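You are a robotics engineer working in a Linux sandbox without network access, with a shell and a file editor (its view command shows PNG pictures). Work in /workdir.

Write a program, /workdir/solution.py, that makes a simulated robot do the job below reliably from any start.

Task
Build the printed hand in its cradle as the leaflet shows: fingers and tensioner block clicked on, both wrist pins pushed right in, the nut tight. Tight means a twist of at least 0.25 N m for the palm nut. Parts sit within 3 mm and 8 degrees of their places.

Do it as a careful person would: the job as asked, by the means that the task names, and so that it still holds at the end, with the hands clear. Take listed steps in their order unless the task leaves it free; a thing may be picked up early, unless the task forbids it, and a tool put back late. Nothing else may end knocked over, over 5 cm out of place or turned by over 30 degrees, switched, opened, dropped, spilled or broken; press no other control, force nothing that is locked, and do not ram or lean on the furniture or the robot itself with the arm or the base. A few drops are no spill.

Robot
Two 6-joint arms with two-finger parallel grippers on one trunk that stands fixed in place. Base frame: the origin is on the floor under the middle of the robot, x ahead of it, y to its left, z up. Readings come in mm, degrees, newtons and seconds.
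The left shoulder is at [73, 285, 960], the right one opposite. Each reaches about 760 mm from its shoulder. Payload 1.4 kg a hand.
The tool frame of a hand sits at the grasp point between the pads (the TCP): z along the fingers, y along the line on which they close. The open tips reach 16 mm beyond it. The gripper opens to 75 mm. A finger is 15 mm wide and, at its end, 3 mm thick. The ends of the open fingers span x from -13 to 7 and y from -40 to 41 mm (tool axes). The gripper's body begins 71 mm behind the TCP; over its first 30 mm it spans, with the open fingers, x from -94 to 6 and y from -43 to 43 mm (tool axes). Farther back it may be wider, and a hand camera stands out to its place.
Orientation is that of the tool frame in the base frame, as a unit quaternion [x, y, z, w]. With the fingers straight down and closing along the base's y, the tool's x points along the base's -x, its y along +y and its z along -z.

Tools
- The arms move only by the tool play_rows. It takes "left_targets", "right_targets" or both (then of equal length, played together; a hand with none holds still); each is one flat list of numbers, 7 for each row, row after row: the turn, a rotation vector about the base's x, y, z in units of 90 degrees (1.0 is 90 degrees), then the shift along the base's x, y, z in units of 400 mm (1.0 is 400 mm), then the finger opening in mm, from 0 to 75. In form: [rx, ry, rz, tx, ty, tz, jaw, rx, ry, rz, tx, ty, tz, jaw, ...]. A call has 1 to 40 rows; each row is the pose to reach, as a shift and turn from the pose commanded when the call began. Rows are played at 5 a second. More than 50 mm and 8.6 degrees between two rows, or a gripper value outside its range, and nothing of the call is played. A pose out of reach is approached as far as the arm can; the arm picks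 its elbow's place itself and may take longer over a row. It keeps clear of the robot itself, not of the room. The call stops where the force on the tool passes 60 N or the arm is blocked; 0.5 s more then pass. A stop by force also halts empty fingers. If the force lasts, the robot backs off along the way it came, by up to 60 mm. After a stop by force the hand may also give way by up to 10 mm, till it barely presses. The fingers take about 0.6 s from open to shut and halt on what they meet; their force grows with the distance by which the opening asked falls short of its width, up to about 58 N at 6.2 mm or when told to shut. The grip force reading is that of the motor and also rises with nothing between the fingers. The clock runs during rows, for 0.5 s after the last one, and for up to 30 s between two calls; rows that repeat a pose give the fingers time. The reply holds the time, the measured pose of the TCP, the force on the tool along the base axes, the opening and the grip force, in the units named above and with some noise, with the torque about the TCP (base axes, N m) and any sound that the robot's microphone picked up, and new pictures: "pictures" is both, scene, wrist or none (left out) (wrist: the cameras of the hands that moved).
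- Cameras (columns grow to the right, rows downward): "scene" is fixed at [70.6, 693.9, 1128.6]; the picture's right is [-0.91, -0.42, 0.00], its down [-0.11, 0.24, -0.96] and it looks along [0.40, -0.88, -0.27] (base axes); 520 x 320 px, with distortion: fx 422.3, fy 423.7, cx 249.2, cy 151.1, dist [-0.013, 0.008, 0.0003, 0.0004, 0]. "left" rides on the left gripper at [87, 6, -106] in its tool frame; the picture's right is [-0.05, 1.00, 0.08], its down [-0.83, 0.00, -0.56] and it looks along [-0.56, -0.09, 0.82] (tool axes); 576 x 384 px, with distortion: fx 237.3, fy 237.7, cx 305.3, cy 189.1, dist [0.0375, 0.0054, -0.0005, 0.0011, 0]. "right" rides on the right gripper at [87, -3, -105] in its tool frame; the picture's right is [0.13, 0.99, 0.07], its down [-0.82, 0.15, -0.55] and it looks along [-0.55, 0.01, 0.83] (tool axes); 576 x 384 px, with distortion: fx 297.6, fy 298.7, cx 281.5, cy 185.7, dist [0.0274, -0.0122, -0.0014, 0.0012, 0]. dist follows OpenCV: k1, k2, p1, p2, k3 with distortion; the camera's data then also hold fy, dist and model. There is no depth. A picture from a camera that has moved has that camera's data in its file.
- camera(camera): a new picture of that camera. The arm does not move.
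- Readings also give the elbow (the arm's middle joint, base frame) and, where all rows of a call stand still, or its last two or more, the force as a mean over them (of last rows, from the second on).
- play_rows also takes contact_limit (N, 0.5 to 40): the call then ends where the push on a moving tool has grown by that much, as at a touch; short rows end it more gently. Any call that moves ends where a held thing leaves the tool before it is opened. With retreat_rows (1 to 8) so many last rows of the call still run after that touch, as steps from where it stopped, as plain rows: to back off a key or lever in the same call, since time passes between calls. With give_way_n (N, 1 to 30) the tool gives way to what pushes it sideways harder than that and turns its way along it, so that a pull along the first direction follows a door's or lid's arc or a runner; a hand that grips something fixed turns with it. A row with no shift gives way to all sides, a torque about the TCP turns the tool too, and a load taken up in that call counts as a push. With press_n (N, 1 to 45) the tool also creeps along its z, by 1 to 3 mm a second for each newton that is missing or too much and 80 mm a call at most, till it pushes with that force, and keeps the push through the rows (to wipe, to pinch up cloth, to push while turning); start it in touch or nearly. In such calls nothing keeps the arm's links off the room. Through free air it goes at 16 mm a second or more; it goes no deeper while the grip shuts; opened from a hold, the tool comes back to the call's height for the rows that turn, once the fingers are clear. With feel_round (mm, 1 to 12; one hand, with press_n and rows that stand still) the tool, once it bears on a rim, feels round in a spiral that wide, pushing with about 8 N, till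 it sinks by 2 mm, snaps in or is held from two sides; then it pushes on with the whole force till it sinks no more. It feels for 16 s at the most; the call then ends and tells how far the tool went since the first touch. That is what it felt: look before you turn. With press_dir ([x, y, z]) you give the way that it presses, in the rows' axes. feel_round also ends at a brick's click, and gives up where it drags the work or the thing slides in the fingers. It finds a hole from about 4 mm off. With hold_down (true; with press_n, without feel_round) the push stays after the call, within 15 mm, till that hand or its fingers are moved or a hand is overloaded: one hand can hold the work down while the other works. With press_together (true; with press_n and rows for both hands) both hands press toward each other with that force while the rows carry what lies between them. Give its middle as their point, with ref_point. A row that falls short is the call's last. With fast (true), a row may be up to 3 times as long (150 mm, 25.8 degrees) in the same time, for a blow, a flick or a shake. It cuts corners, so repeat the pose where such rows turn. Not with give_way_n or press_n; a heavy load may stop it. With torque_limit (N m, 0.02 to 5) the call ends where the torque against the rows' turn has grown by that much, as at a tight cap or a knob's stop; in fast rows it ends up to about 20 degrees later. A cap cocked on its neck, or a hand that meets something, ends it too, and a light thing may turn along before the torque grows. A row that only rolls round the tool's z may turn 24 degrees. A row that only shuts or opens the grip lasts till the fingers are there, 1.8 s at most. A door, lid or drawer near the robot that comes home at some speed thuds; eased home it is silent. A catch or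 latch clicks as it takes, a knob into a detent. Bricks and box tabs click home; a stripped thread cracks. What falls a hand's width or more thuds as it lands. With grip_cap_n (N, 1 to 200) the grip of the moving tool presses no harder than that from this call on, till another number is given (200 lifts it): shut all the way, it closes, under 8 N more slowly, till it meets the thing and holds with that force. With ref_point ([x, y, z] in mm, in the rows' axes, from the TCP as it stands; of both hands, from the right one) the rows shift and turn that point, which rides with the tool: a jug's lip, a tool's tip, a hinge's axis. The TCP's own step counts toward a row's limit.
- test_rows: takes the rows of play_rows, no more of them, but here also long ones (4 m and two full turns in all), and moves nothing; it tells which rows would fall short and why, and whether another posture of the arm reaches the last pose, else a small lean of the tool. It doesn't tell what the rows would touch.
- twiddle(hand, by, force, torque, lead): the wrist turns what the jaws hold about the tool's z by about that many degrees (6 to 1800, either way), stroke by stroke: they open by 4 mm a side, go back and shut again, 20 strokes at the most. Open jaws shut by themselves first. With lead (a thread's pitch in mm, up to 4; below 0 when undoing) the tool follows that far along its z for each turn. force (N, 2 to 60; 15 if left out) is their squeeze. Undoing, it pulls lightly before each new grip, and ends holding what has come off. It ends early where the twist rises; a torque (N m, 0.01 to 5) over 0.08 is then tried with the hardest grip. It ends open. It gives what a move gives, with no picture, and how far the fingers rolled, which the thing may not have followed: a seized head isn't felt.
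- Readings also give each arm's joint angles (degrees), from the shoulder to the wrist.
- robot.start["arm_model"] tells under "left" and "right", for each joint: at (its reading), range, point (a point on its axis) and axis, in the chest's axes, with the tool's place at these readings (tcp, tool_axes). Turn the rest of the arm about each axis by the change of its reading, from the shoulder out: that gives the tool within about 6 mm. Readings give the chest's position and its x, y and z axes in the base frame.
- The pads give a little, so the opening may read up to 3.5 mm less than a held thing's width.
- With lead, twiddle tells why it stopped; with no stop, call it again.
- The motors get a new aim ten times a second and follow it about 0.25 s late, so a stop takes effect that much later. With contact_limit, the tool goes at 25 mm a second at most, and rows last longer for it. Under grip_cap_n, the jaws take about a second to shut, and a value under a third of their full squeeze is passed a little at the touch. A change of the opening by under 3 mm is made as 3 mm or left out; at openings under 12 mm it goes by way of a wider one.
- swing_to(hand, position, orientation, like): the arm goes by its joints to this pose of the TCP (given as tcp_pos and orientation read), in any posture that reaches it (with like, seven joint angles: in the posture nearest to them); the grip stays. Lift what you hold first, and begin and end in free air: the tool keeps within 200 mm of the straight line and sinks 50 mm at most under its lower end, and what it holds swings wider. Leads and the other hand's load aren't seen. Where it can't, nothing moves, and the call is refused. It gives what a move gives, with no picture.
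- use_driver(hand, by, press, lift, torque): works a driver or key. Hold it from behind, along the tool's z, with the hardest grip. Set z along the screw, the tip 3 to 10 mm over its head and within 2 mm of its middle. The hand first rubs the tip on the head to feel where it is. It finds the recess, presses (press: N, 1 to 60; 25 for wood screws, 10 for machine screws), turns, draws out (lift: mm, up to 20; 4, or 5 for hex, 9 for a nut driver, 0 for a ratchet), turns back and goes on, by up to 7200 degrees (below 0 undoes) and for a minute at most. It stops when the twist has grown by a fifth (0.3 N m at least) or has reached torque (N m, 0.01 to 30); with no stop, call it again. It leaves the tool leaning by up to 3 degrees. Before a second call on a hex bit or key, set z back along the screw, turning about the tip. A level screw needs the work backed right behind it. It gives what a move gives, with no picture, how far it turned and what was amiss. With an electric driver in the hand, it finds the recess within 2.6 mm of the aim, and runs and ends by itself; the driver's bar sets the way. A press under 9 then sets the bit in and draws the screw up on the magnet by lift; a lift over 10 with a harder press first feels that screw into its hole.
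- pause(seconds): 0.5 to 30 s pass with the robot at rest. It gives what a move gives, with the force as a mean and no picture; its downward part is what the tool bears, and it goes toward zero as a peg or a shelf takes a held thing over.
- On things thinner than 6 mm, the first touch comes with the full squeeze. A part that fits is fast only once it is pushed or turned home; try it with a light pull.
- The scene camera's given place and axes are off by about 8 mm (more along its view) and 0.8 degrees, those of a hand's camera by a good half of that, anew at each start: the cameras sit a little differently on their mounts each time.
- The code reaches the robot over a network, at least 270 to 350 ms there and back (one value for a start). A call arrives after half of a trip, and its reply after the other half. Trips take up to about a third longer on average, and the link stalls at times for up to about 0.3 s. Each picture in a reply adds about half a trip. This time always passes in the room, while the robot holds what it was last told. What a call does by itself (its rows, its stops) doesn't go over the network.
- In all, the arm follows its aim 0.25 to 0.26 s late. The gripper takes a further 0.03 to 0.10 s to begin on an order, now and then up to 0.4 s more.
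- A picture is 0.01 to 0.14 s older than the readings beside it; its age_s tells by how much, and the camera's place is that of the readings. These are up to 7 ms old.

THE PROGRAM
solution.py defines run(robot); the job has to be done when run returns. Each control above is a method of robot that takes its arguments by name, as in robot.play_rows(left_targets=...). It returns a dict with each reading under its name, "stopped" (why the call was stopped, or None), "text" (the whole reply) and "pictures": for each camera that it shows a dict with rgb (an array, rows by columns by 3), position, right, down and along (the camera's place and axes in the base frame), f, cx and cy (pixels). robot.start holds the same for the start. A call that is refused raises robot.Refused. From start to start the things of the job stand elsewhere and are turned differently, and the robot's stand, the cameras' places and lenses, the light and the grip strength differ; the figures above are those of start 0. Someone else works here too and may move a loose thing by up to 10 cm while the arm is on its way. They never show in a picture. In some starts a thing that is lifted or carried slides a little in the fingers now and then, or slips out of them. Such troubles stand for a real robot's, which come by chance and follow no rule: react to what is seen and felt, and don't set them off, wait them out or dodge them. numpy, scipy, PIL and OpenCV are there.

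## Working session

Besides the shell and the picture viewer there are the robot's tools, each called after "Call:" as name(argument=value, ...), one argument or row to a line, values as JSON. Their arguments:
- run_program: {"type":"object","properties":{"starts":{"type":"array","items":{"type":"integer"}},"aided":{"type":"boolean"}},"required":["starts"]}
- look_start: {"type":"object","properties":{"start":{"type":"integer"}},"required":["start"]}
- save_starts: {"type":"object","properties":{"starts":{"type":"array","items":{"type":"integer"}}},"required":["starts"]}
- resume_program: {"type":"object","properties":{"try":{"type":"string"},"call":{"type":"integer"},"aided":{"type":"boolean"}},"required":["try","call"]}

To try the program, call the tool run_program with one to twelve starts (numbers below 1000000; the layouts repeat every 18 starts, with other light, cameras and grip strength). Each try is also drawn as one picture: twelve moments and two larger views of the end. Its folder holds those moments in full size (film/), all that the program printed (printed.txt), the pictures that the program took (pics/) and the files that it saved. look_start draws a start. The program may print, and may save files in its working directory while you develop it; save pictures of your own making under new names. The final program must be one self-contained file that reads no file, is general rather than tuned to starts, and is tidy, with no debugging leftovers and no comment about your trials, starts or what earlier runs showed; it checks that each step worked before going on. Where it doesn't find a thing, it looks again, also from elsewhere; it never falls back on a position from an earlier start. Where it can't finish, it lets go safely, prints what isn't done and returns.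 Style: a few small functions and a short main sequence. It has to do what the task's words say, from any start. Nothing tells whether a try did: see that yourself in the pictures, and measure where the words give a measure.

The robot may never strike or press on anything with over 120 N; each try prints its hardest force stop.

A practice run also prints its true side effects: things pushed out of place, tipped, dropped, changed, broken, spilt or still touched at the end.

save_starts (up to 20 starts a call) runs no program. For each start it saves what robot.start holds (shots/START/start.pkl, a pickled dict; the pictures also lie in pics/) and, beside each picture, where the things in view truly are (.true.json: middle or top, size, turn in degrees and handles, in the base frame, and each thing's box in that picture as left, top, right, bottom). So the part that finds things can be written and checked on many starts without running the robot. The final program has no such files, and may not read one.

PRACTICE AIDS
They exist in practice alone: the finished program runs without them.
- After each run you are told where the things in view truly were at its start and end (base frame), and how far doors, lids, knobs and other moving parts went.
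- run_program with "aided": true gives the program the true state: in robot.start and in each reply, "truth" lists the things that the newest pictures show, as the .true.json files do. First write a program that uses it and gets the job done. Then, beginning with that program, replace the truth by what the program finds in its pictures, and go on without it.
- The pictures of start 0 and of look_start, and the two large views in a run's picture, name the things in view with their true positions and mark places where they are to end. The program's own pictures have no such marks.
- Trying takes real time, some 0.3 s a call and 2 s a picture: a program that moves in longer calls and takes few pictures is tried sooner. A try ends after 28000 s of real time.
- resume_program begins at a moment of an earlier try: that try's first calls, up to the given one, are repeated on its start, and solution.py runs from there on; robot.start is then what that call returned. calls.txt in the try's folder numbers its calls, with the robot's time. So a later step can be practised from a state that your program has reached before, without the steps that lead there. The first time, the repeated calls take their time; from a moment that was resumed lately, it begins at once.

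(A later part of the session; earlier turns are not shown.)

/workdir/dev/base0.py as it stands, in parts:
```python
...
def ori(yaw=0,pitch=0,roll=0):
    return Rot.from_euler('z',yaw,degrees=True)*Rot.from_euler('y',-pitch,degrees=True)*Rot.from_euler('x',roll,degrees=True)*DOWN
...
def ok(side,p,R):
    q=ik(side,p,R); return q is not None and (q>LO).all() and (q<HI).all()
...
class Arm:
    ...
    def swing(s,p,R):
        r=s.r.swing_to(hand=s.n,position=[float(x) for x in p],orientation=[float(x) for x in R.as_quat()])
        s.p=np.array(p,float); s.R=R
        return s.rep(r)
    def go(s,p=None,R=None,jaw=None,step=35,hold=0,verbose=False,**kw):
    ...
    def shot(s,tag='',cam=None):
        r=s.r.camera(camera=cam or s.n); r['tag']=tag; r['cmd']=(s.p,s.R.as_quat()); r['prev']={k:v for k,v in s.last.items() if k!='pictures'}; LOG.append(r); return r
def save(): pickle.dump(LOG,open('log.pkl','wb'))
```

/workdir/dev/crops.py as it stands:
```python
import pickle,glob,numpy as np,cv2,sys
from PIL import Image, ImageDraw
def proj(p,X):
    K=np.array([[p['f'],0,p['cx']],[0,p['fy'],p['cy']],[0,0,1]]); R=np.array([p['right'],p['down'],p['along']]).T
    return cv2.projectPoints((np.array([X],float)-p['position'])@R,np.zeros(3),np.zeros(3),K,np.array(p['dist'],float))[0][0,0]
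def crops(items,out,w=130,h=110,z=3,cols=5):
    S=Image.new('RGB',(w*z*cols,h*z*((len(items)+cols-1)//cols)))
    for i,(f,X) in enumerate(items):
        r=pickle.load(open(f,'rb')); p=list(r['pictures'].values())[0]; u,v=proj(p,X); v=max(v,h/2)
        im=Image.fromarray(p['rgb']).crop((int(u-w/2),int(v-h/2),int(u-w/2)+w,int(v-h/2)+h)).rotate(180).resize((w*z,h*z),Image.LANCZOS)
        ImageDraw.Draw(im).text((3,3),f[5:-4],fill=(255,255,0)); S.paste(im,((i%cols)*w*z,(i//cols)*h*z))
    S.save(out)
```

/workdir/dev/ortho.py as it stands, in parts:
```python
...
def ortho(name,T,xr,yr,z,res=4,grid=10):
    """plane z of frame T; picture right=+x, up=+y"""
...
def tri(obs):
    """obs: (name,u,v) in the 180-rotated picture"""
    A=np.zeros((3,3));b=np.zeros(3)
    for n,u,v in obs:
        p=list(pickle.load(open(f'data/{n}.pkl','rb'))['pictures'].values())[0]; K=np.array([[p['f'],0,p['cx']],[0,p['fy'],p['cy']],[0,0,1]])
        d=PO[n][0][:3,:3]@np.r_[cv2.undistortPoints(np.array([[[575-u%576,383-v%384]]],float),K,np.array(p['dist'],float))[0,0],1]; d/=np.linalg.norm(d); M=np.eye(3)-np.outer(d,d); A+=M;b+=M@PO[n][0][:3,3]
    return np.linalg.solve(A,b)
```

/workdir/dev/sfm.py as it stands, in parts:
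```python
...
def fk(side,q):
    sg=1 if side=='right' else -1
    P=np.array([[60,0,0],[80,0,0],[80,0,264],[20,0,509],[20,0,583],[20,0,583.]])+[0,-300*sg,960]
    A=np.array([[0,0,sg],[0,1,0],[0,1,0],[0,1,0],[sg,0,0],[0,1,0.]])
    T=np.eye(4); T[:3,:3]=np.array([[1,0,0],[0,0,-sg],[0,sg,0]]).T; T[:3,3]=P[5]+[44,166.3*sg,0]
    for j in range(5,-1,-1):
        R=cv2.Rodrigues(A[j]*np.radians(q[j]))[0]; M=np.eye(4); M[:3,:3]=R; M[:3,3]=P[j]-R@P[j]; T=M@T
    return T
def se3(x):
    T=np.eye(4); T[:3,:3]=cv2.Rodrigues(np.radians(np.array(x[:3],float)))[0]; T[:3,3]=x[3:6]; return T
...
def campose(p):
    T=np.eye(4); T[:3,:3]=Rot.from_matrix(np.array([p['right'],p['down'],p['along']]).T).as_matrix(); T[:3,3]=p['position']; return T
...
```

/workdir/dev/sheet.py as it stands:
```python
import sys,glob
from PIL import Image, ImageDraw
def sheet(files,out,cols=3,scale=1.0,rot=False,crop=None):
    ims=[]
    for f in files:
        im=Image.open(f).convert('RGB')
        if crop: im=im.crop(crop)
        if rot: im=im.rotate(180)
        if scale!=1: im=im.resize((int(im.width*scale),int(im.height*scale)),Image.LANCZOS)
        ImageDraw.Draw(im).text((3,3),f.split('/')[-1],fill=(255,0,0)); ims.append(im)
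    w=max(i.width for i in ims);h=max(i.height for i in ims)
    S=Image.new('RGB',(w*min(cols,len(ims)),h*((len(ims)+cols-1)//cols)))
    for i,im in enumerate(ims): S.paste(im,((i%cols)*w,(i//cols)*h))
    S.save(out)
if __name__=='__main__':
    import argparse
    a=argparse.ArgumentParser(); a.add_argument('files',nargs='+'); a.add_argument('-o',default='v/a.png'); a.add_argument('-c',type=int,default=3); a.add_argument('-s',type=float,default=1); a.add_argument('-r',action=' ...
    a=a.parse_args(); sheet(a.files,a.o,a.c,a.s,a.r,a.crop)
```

View /workdir/v/a.png

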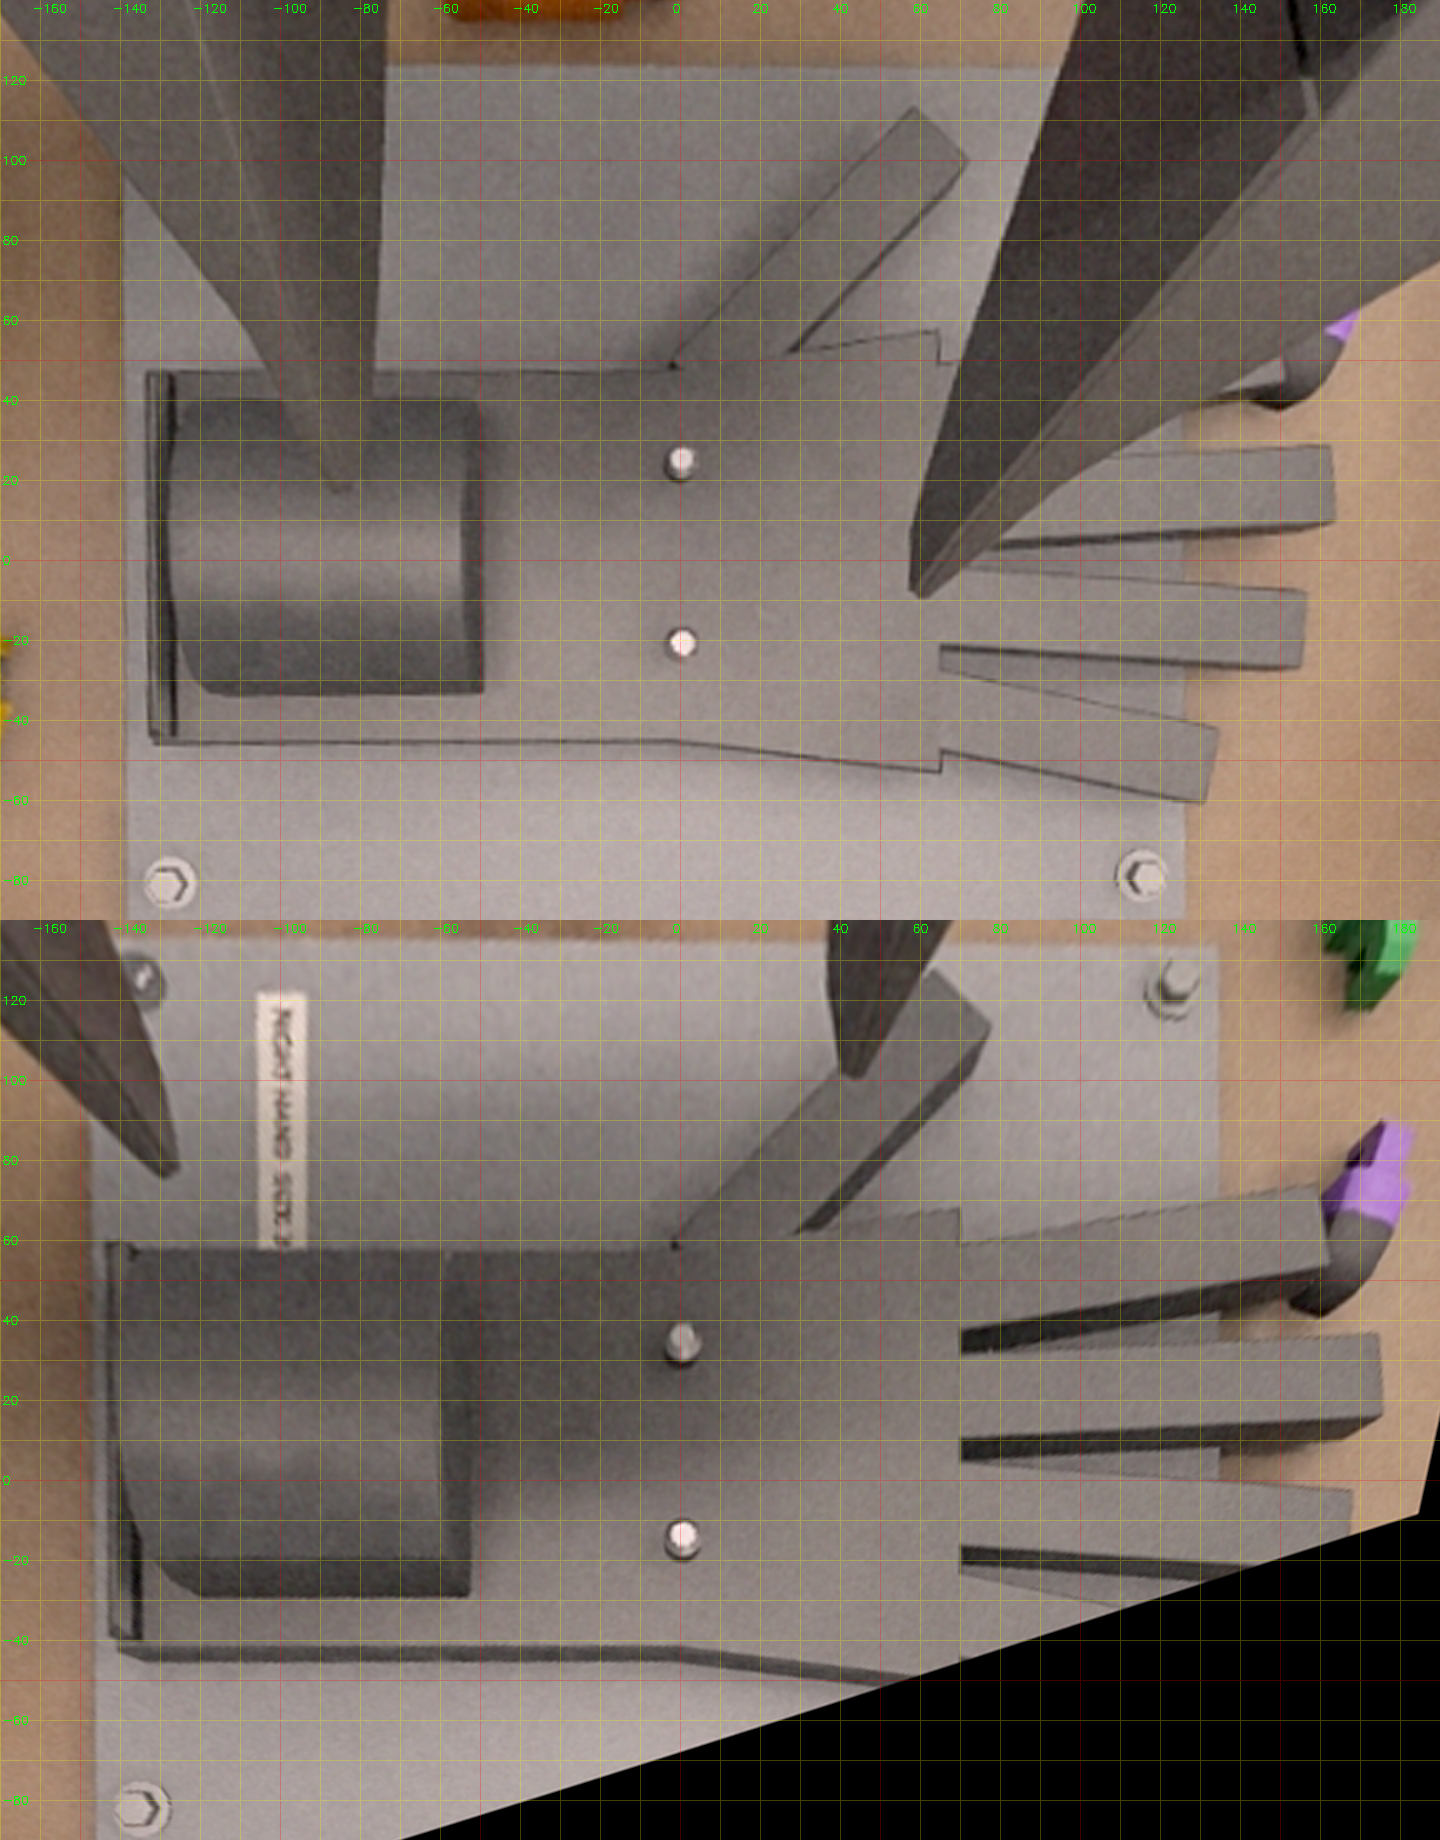

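```bash
cd /workdir; python3 - <<'E'
exec(open('dev/ortho.py').read())
c='s7_palm0'
a=tri([(c+'0',285,353),(c+'6',290,1080),(c+'8',1463,1061),(c+'9',297,1394)])
b=tri([(c+'0',360,348),(c+'6',222,1098),(c+'8',1415,1025),(c+'9',242,1377)])
print(a,b)
yaw=np.degrees(np.arctan2(*(a-b)[1::-1]))-90;print(yaw)
T=se3([0,0,-91,*((a+b)/2)[:2],745]); pickle.dump(T,open('data/Tp7.p','wb')); I=np.linalg.inv(T)
L=lambda o:I[:3,:3]@tri(o)+I[:3,3]
print('stud',L([(c+'0',324,331),(c+'6',254,1059),(c+'8',1438,1025),(c+'9',269,1378),(c+'4',824,687)]))
print('post',L([(c+'0',319,290),(c+'6',265,1109),(c+'8',1412,1060),(c+'9',256,1418),(c+'4',869,708)]))
print('ydot',L([(c+'0',331,245),(c+'2',1537,323),(c+'8',1357,1098),(c+'9',220,1464),(c+'4',927,762)]))
print('corner',L([(c+'0',252,278),(c+'8',1438,1123),(c+'9',306,1463),(c+'4',908,654)]))
print('floor corner',L([(c+'0',261,285),(c+'4',902,663),(c+'2',1446,307)]))
cv2.imwrite('v/a.png',np.hstack([ortho(c+'9',T,(-50,100),(-60,90),21,6),ortho(c+'8',T,(-50,100),(-60,90),16,6)]))
E
cat dev/base0.py - > solution.py <<'E'
import sys
def orbit(A,tag,c,d,views):
    sg=1 if A.n=='right' else -1
    ph=np.degrees(np.arctan2(c[1]+300*sg,c[0]-60))
    for yaw,pitch in views:
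        O=ori(ph+yaw,pitch); p=np.array(c,float)-O.apply([5-d*.35,0,d])
        up=p+[0,0,60]
        if not(ok(A.n,p,O) and ok(A.n,up,O)): continue
        try: A.swing(up,O)
        except A.r.Refused as e: continue
        A.go(p,hold=2); A.shot(tag); A.go(up)
V=[(-110,25),(-110,-10),(-70,20),(-55,0),(-25,25),(0,0),(0,-22),(25,25),(55,0),(70,20),(110,-10),(110,25),(90,-25)]
def run(robot):
    sys.stdout=open('log.txt','w')
    R=Arm(robot,'right'); L=Arm(robot,'left')
    T=robot.start['truth']; z=T[0]['foot_top_z'][0]
    def at(i,h=0): return T[i]['centre'][:2]+[z+h]
    if abs(T[0]['centre'][0]-414)<3:
        orbit(R,'nut',[465,-165,z+10],75,V)
        orbit(R,'rblock',[448,-61,z+10],75,V)
        orbit(R,'rbar',at(1,10),75,V)
        orbit(R,'rpin',at(5,10),75,V)
        orbit(R,'olink',at(10,10),75,V)
        R.swing([350,-300,900],ori())
        for j in (75,50,30,15,0): R.go(jaw=j,hold=4); R.shot('jaw')
        R.go(jaw=75,hold=4)
        orbit(L,'crad',[450,230,z+30],170,V)
        L.go(jaw=20,hold=4)
        R.swing([380,-60,900],ori(90,30))
        for y in (-140,-110,-90,-45,0,45):
            L.swing([380,50,890],ori(y)); R.last=L.last; R.shot('grip')
    else:
        orbit(L,'cuff',at(3,25),105,V)
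        orbit(L,'cover',at(2,10),95,V)
        orbit(L,'tlink',at(6,10),85,V)
    save(); sys.stdout.flush()
E
```

```text
[435.92 481.83 742.15] [391.61 481.95 743.04]
-90.15690778312701
stud [ 1.88 -0.14 30.02]
post [27.51 -0.33 21.84]
ydot [ 62.47 -13.05  13.28]
corner [42.09 37.9  20.64]
floor corner [37.8  37.47  4.04]
```

View /workdir/v/a.png

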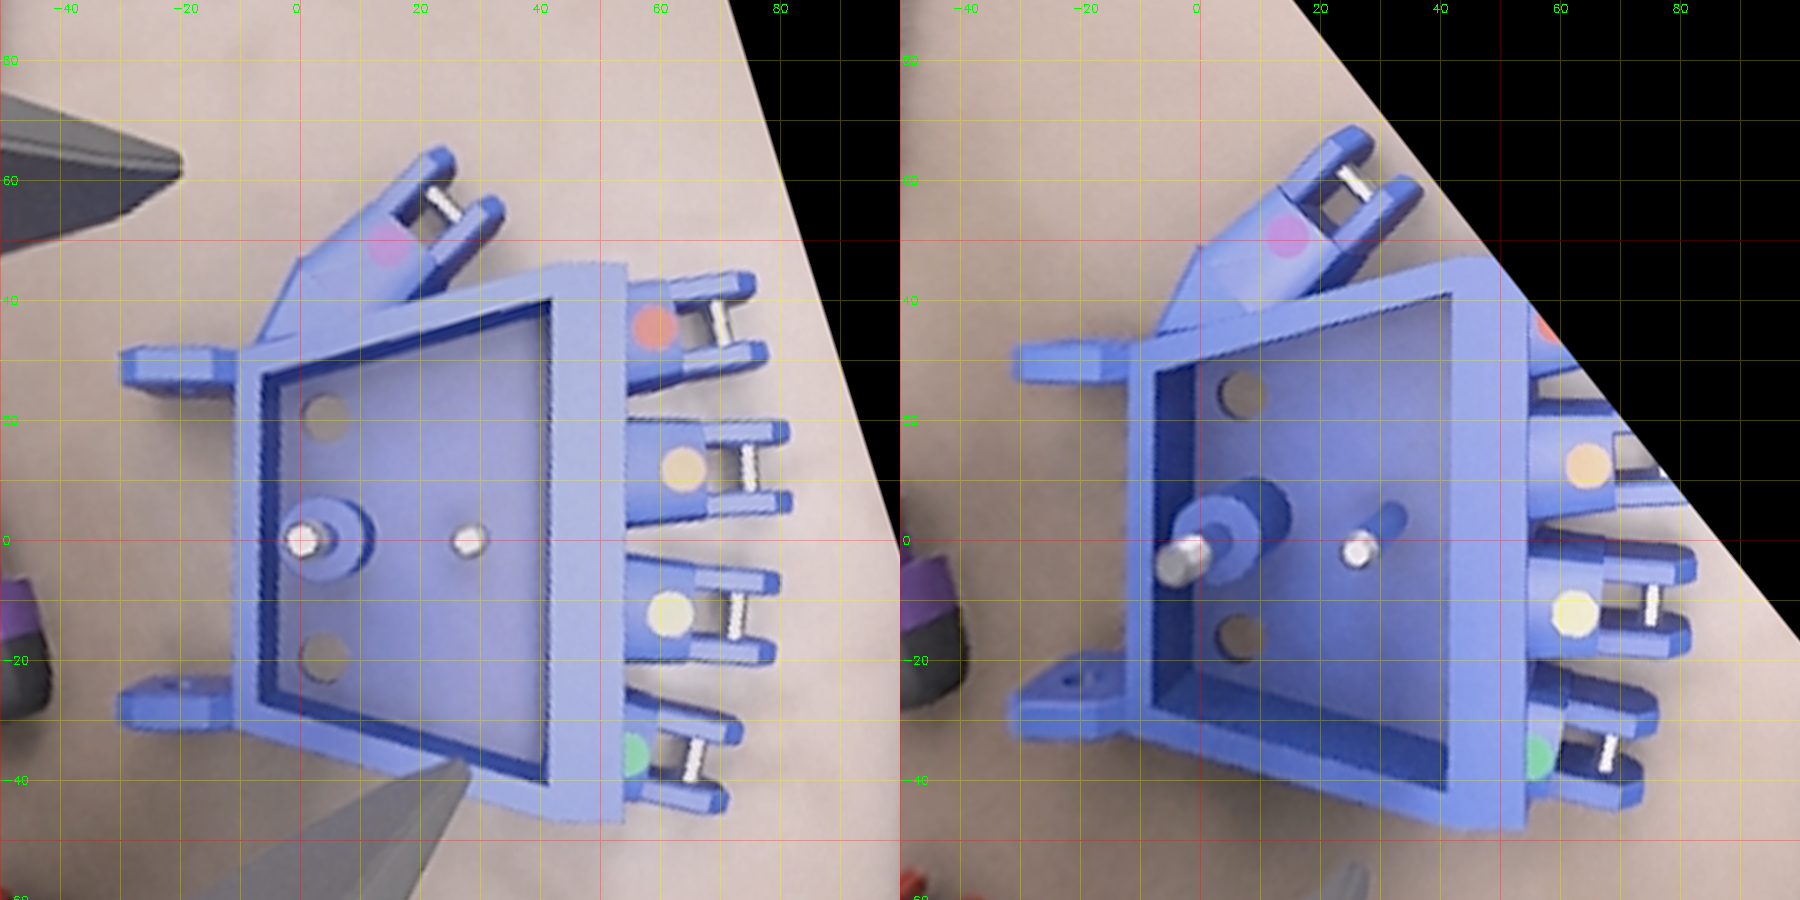

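Call:
run_program(
  starts=[7,14],
  aided=true,
)

```text
start 7: the program crashed; ended at 306 s after 243 calls; force stops 0; side effects: none; picture: runs/005_start7/film.png
truly, at the start (base frame, mm): printed palm middle [414.0, 459.0, 764.0], turned 179.0 degrees; tendon bar middle [352.0, 36.0, 752.0], turned 95.0 degrees; palm cover middle [496.0, 575.0, 750.0], turned -6.0 degrees; forearm cuff middle [567.0, 650.0, 772.0], turned 78.0 degrees; wrist pin middle [443.0, 107.0, 753.0], turned 125.0 degrees; wrist pin middle [270.0, -13.0, 753.0], turned -49.0 degrees; thumb link middle [596.0, 154.0, 754.0], turned -89.0 degrees; thumb tip middle [391.0, 548.0, 754.0], turned 59.0 degrees; finger link middle [311.0, 553.0, 754.0], turned -124.0 degrees; finger tip middle [580.0, 84.0, 754.0], turned 154.0 degrees; finger link middle [289.0, -132.0, 754.0], turned -167.0 degrees; finger tip middle [294.0, 84.0, 754.0], turned 28.0 degrees; finger link middle [626.0, 247.0, 754.0], turned 33.0 degrees; finger tip middle [615.0, -30.0, 754.0], turned 42.0 degrees; finger link middle [270.0, 354.0, 754.0], turned 12.0 degrees; finger tip middle [636.0, 367.0, 754.0], turned -144.0 degrees
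truly, at the end (base frame, mm): printed palm middle [414.0, 459.0, 764.0], turned 179.0 degrees; tendon bar middle [352.0, 36.0, 752.0], turned 95.0 degrees; palm cover middle [496.0, 575.0, 750.0], turned -6.0 degrees; forearm cuff middle [567.0, 650.0, 772.0], turned 78.0 degrees; wrist pin middle [443.0, 107.0, 753.0], turned 125.0 degrees; wrist pin middle [270.0, -13.0, 753.0], turned -49.0 degrees; thumb link middle [596.0, 154.0, 754.0], turned -89.0 degrees; thumb tip middle [391.0, 548.0, 754.0], turned 59.0 degrees; finger link middle [311.0, 553.0, 754.0], turned -124.0 degrees; finger tip middle [580.0, 84.0, 754.0], turned 154.0 degrees; finger link middle [289.0, -132.0, 754.0], turned -167.0 degrees; finger tip middle [294.0, 84.0, 754.0], turned 28.0 degrees; finger link middle [626.0, 247.0, 754.0], turned 33.0 degrees; finger tip middle [615.0, -30.0, 754.0], turned 42.0 degrees; finger link middle [270.0, 354.0, 754.0], turned 12.0 degrees; finger tip middle [636.0, 367.0, 754.0], turned -144.0 degrees
Traceback (most recent call last):
  File "solution.py", line 81, in run
    L.swing([380,50,890],ori(y)); R.last=L.last; R.shot('grip')
    ~~~~~~~^^^^^^^^^^^^^^^^^^^^^
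  File "solution.py", line 35, in swing
    r=s.r.swing_to(hand=s.n,position=[float(x) for x in p],orientation=[float(x) for x in R.as_quat()])
Refused: it found no way there; nothing moved

start 14: the program ran to its end; ended at 122 s after 104 calls; force stops 0; side effects: none; picture: runs/005_start14/film.png
truly, at the start (base frame, mm): printed palm middle [709.0, 534.0, 758.0], turned -54.0 degrees; tendon bar middle [630.0, 581.0, 747.0], turned 151.0 degrees; palm cover middle [540.0, 446.0, 745.0], turned 25.0 degrees; forearm cuff middle [392.0, 460.0, 765.0], turned -19.0 degrees; wrist pin middle [443.0, 0.0, 748.0], turned 60.0 degrees; wrist pin middle [433.0, 121.0, 749.0], turned 95.0 degrees; thumb link middle [499.0, 376.0, 749.0], turned -122.0 degrees; thumb tip middle [617.0, 308.0, 749.0], turned 133.0 degrees; finger link middle [609.0, -66.0, 749.0], turned 20.0 degrees; finger tip middle [291.0, -87.0, 749.0], turned 145.0 degrees; finger link middle [455.0, -94.0, 749.0], turned 138.0 degrees; finger tip middle [300.0, 325.0, 749.0], turned 116.0 degrees; finger link middle [315.0, -201.0, 749.0], turned -106.0 degrees; finger tip middle [420.0, 574.0, 749.0], turned -95.0 degrees; finger link middle [271.0, -14.0, 749.0], turned 56.0 degrees; finger tip middle [601.0, -203.0, 749.0], turned -58.0 degrees
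truly, at the end (base frame, mm): printed palm middle [709.0, 534.0, 758.0], turned -54.0 degrees; tendon bar middle [630.0, 581.0, 747.0], turned 151.0 degrees; palm cover middle [540.0, 446.0, 745.0], turned 25.0 degrees; forearm cuff middle [392.0, 460.0, 765.0], turned -19.0 degrees; wrist pin middle [443.0, 0.0, 748.0], turned 60.0 degrees; wrist pin middle [433.0, 121.0, 749.0], turned 95.0 degrees; thumb link middle [499.0, 376.0, 749.0], turned -122.0 degrees; thumb tip middle [617.0, 308.0, 749.0], turned 133.0 degrees; finger link middle [609.0, -66.0, 749.0], turned 20.0 degrees; finger tip middle [291.0, -87.0, 749.0], turned 145.0 degrees; finger link middle [455.0, -94.0, 749.0], turned 138.0 degrees; finger tip middle [300.0, 325.0, 749.0], turned 116.0 degrees; finger link middle [315.0, -201.0, 749.0], turned -106.0 degrees; finger tip middle [420.0, 574.0, 749.0], turned -95.0 degrees; finger link middle [271.0, -14.0, 749.0], turned 56.0 degrees; finger tip middle [601.0, -203.0, 749.0], turned -58.0 degrees
```

```bash
cd /workdir; python3 - <<'E'
import pickle,collections,glob,json,numpy as np
from PIL import Image
L=pickle.load(open(f'runs/005_start14/log.pkl','rb')); c=collections.Counter()
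for r in L:
    p=list(r['pictures'].values())[0]; n=f"data/s14_{r['tag']}{c[r['tag']]:02d}"; c[r['tag']]+=1
    Image.fromarray(p['rgb']).save(n+'.png'); pickle.dump(r,open(n+'.pkl','wb'))
exec(open('dev/sfm.py').read().split("if __name__")[0])
d=pickle.load(open('shots/7/start.pkl','rb'))
tg={'nut':(465,-165),'block':(448,-61),'bar':(352,36),'pin':(270,-13),'olink':(289,-132),'jaw':(350,-300)}
for f in sorted(glob.glob('runs/005_start7/pics/*.png'))[3:]:
    h=f.split('_')[-1][:-4]; p=json.load(open(f[:-3]+'json')); p={k:np.array(v) if isinstance(v,list) else v for k,v in p.items()}; p['rgb']=np.array(Image.open(f).convert('RGB'))
    T=campose(p)@np.linalg.inv(campose(d['pictures'][h]))@fk(h,np.delete(d['arm_model'][h]['at'],2))
    a=(T@[-21,0,75,1])[:2]
    tag='crad' if h=='left' else min(tg,key=lambda k:np.linalg.norm(a-tg[k]))
    n=f"data/s7{'r' if h=='right' else ''}_{tag}{c[tag]:02d}"; c[tag]+=1
    r={'pictures':{h:p},'prev':{h+'_tcp_pos':T[:3,3],h+'_orientation':Rot.from_matrix(T[:3,:3]).as_quat()},'tag':tag}
    Image.fromarray(p['rgb']).save(n+'.png'); pickle.dump(r,open(n+'.pkl','wb'))
print(c)
E
for s in 7 7r 14; do python3 dev/sfm.py $s | sed -n 5,7p; done
python3 - <<'E'
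exec(open('dev/crops.py').read())
it=[(f,[392,460,765]) for f in sorted(glob.glob('data/s14_cuff*.pkl'))]
crops(it[:12],'v/a.png',230,200,2,4)
E
python3 dev/sheet.py -r -o v/b.png data/s7r_jaw0[024].png data/s7r_nut0[124].png
```

```text
Counter({'olink': 11, 'cuff': 10, 'tlink': 10, 'nut': 10, 'block': 10, 'bar': 10, 'pin': 10, 'cover': 6, 'crad': 6, 'jaw': 5})
[-0.01  0.39  0.12 -2.94 -1.16 -0.53 -0.41 -0.14  0.   -3.39 -1.59  2.8 ] [0.21 0.48 1.13]
[0.08 0.2  0.43]
[0.09 0.12 0.07 0.02 0.02 0.04] 38
[ -0.03   1.56   0.2   -3.49   1.56  -3.57  -0.2    0.19   0.04   0.35   2.11 -10.64] [0.26 0.73 2.93]
[0.12 0.29 0.76]
[0.07 0.11 0.06 0.02 0.03 0.03] 38
[ 0.    1.32  0.73 -0.77 -1.93  0.44 -0.   -0.26 -0.18 -1.56 -0.45 -5.81] [0.26 0.67 2.11]
[0.1  0.25 0.63]
[0.11 0.12 0.09 0.05 0.07 0.09] 25
```

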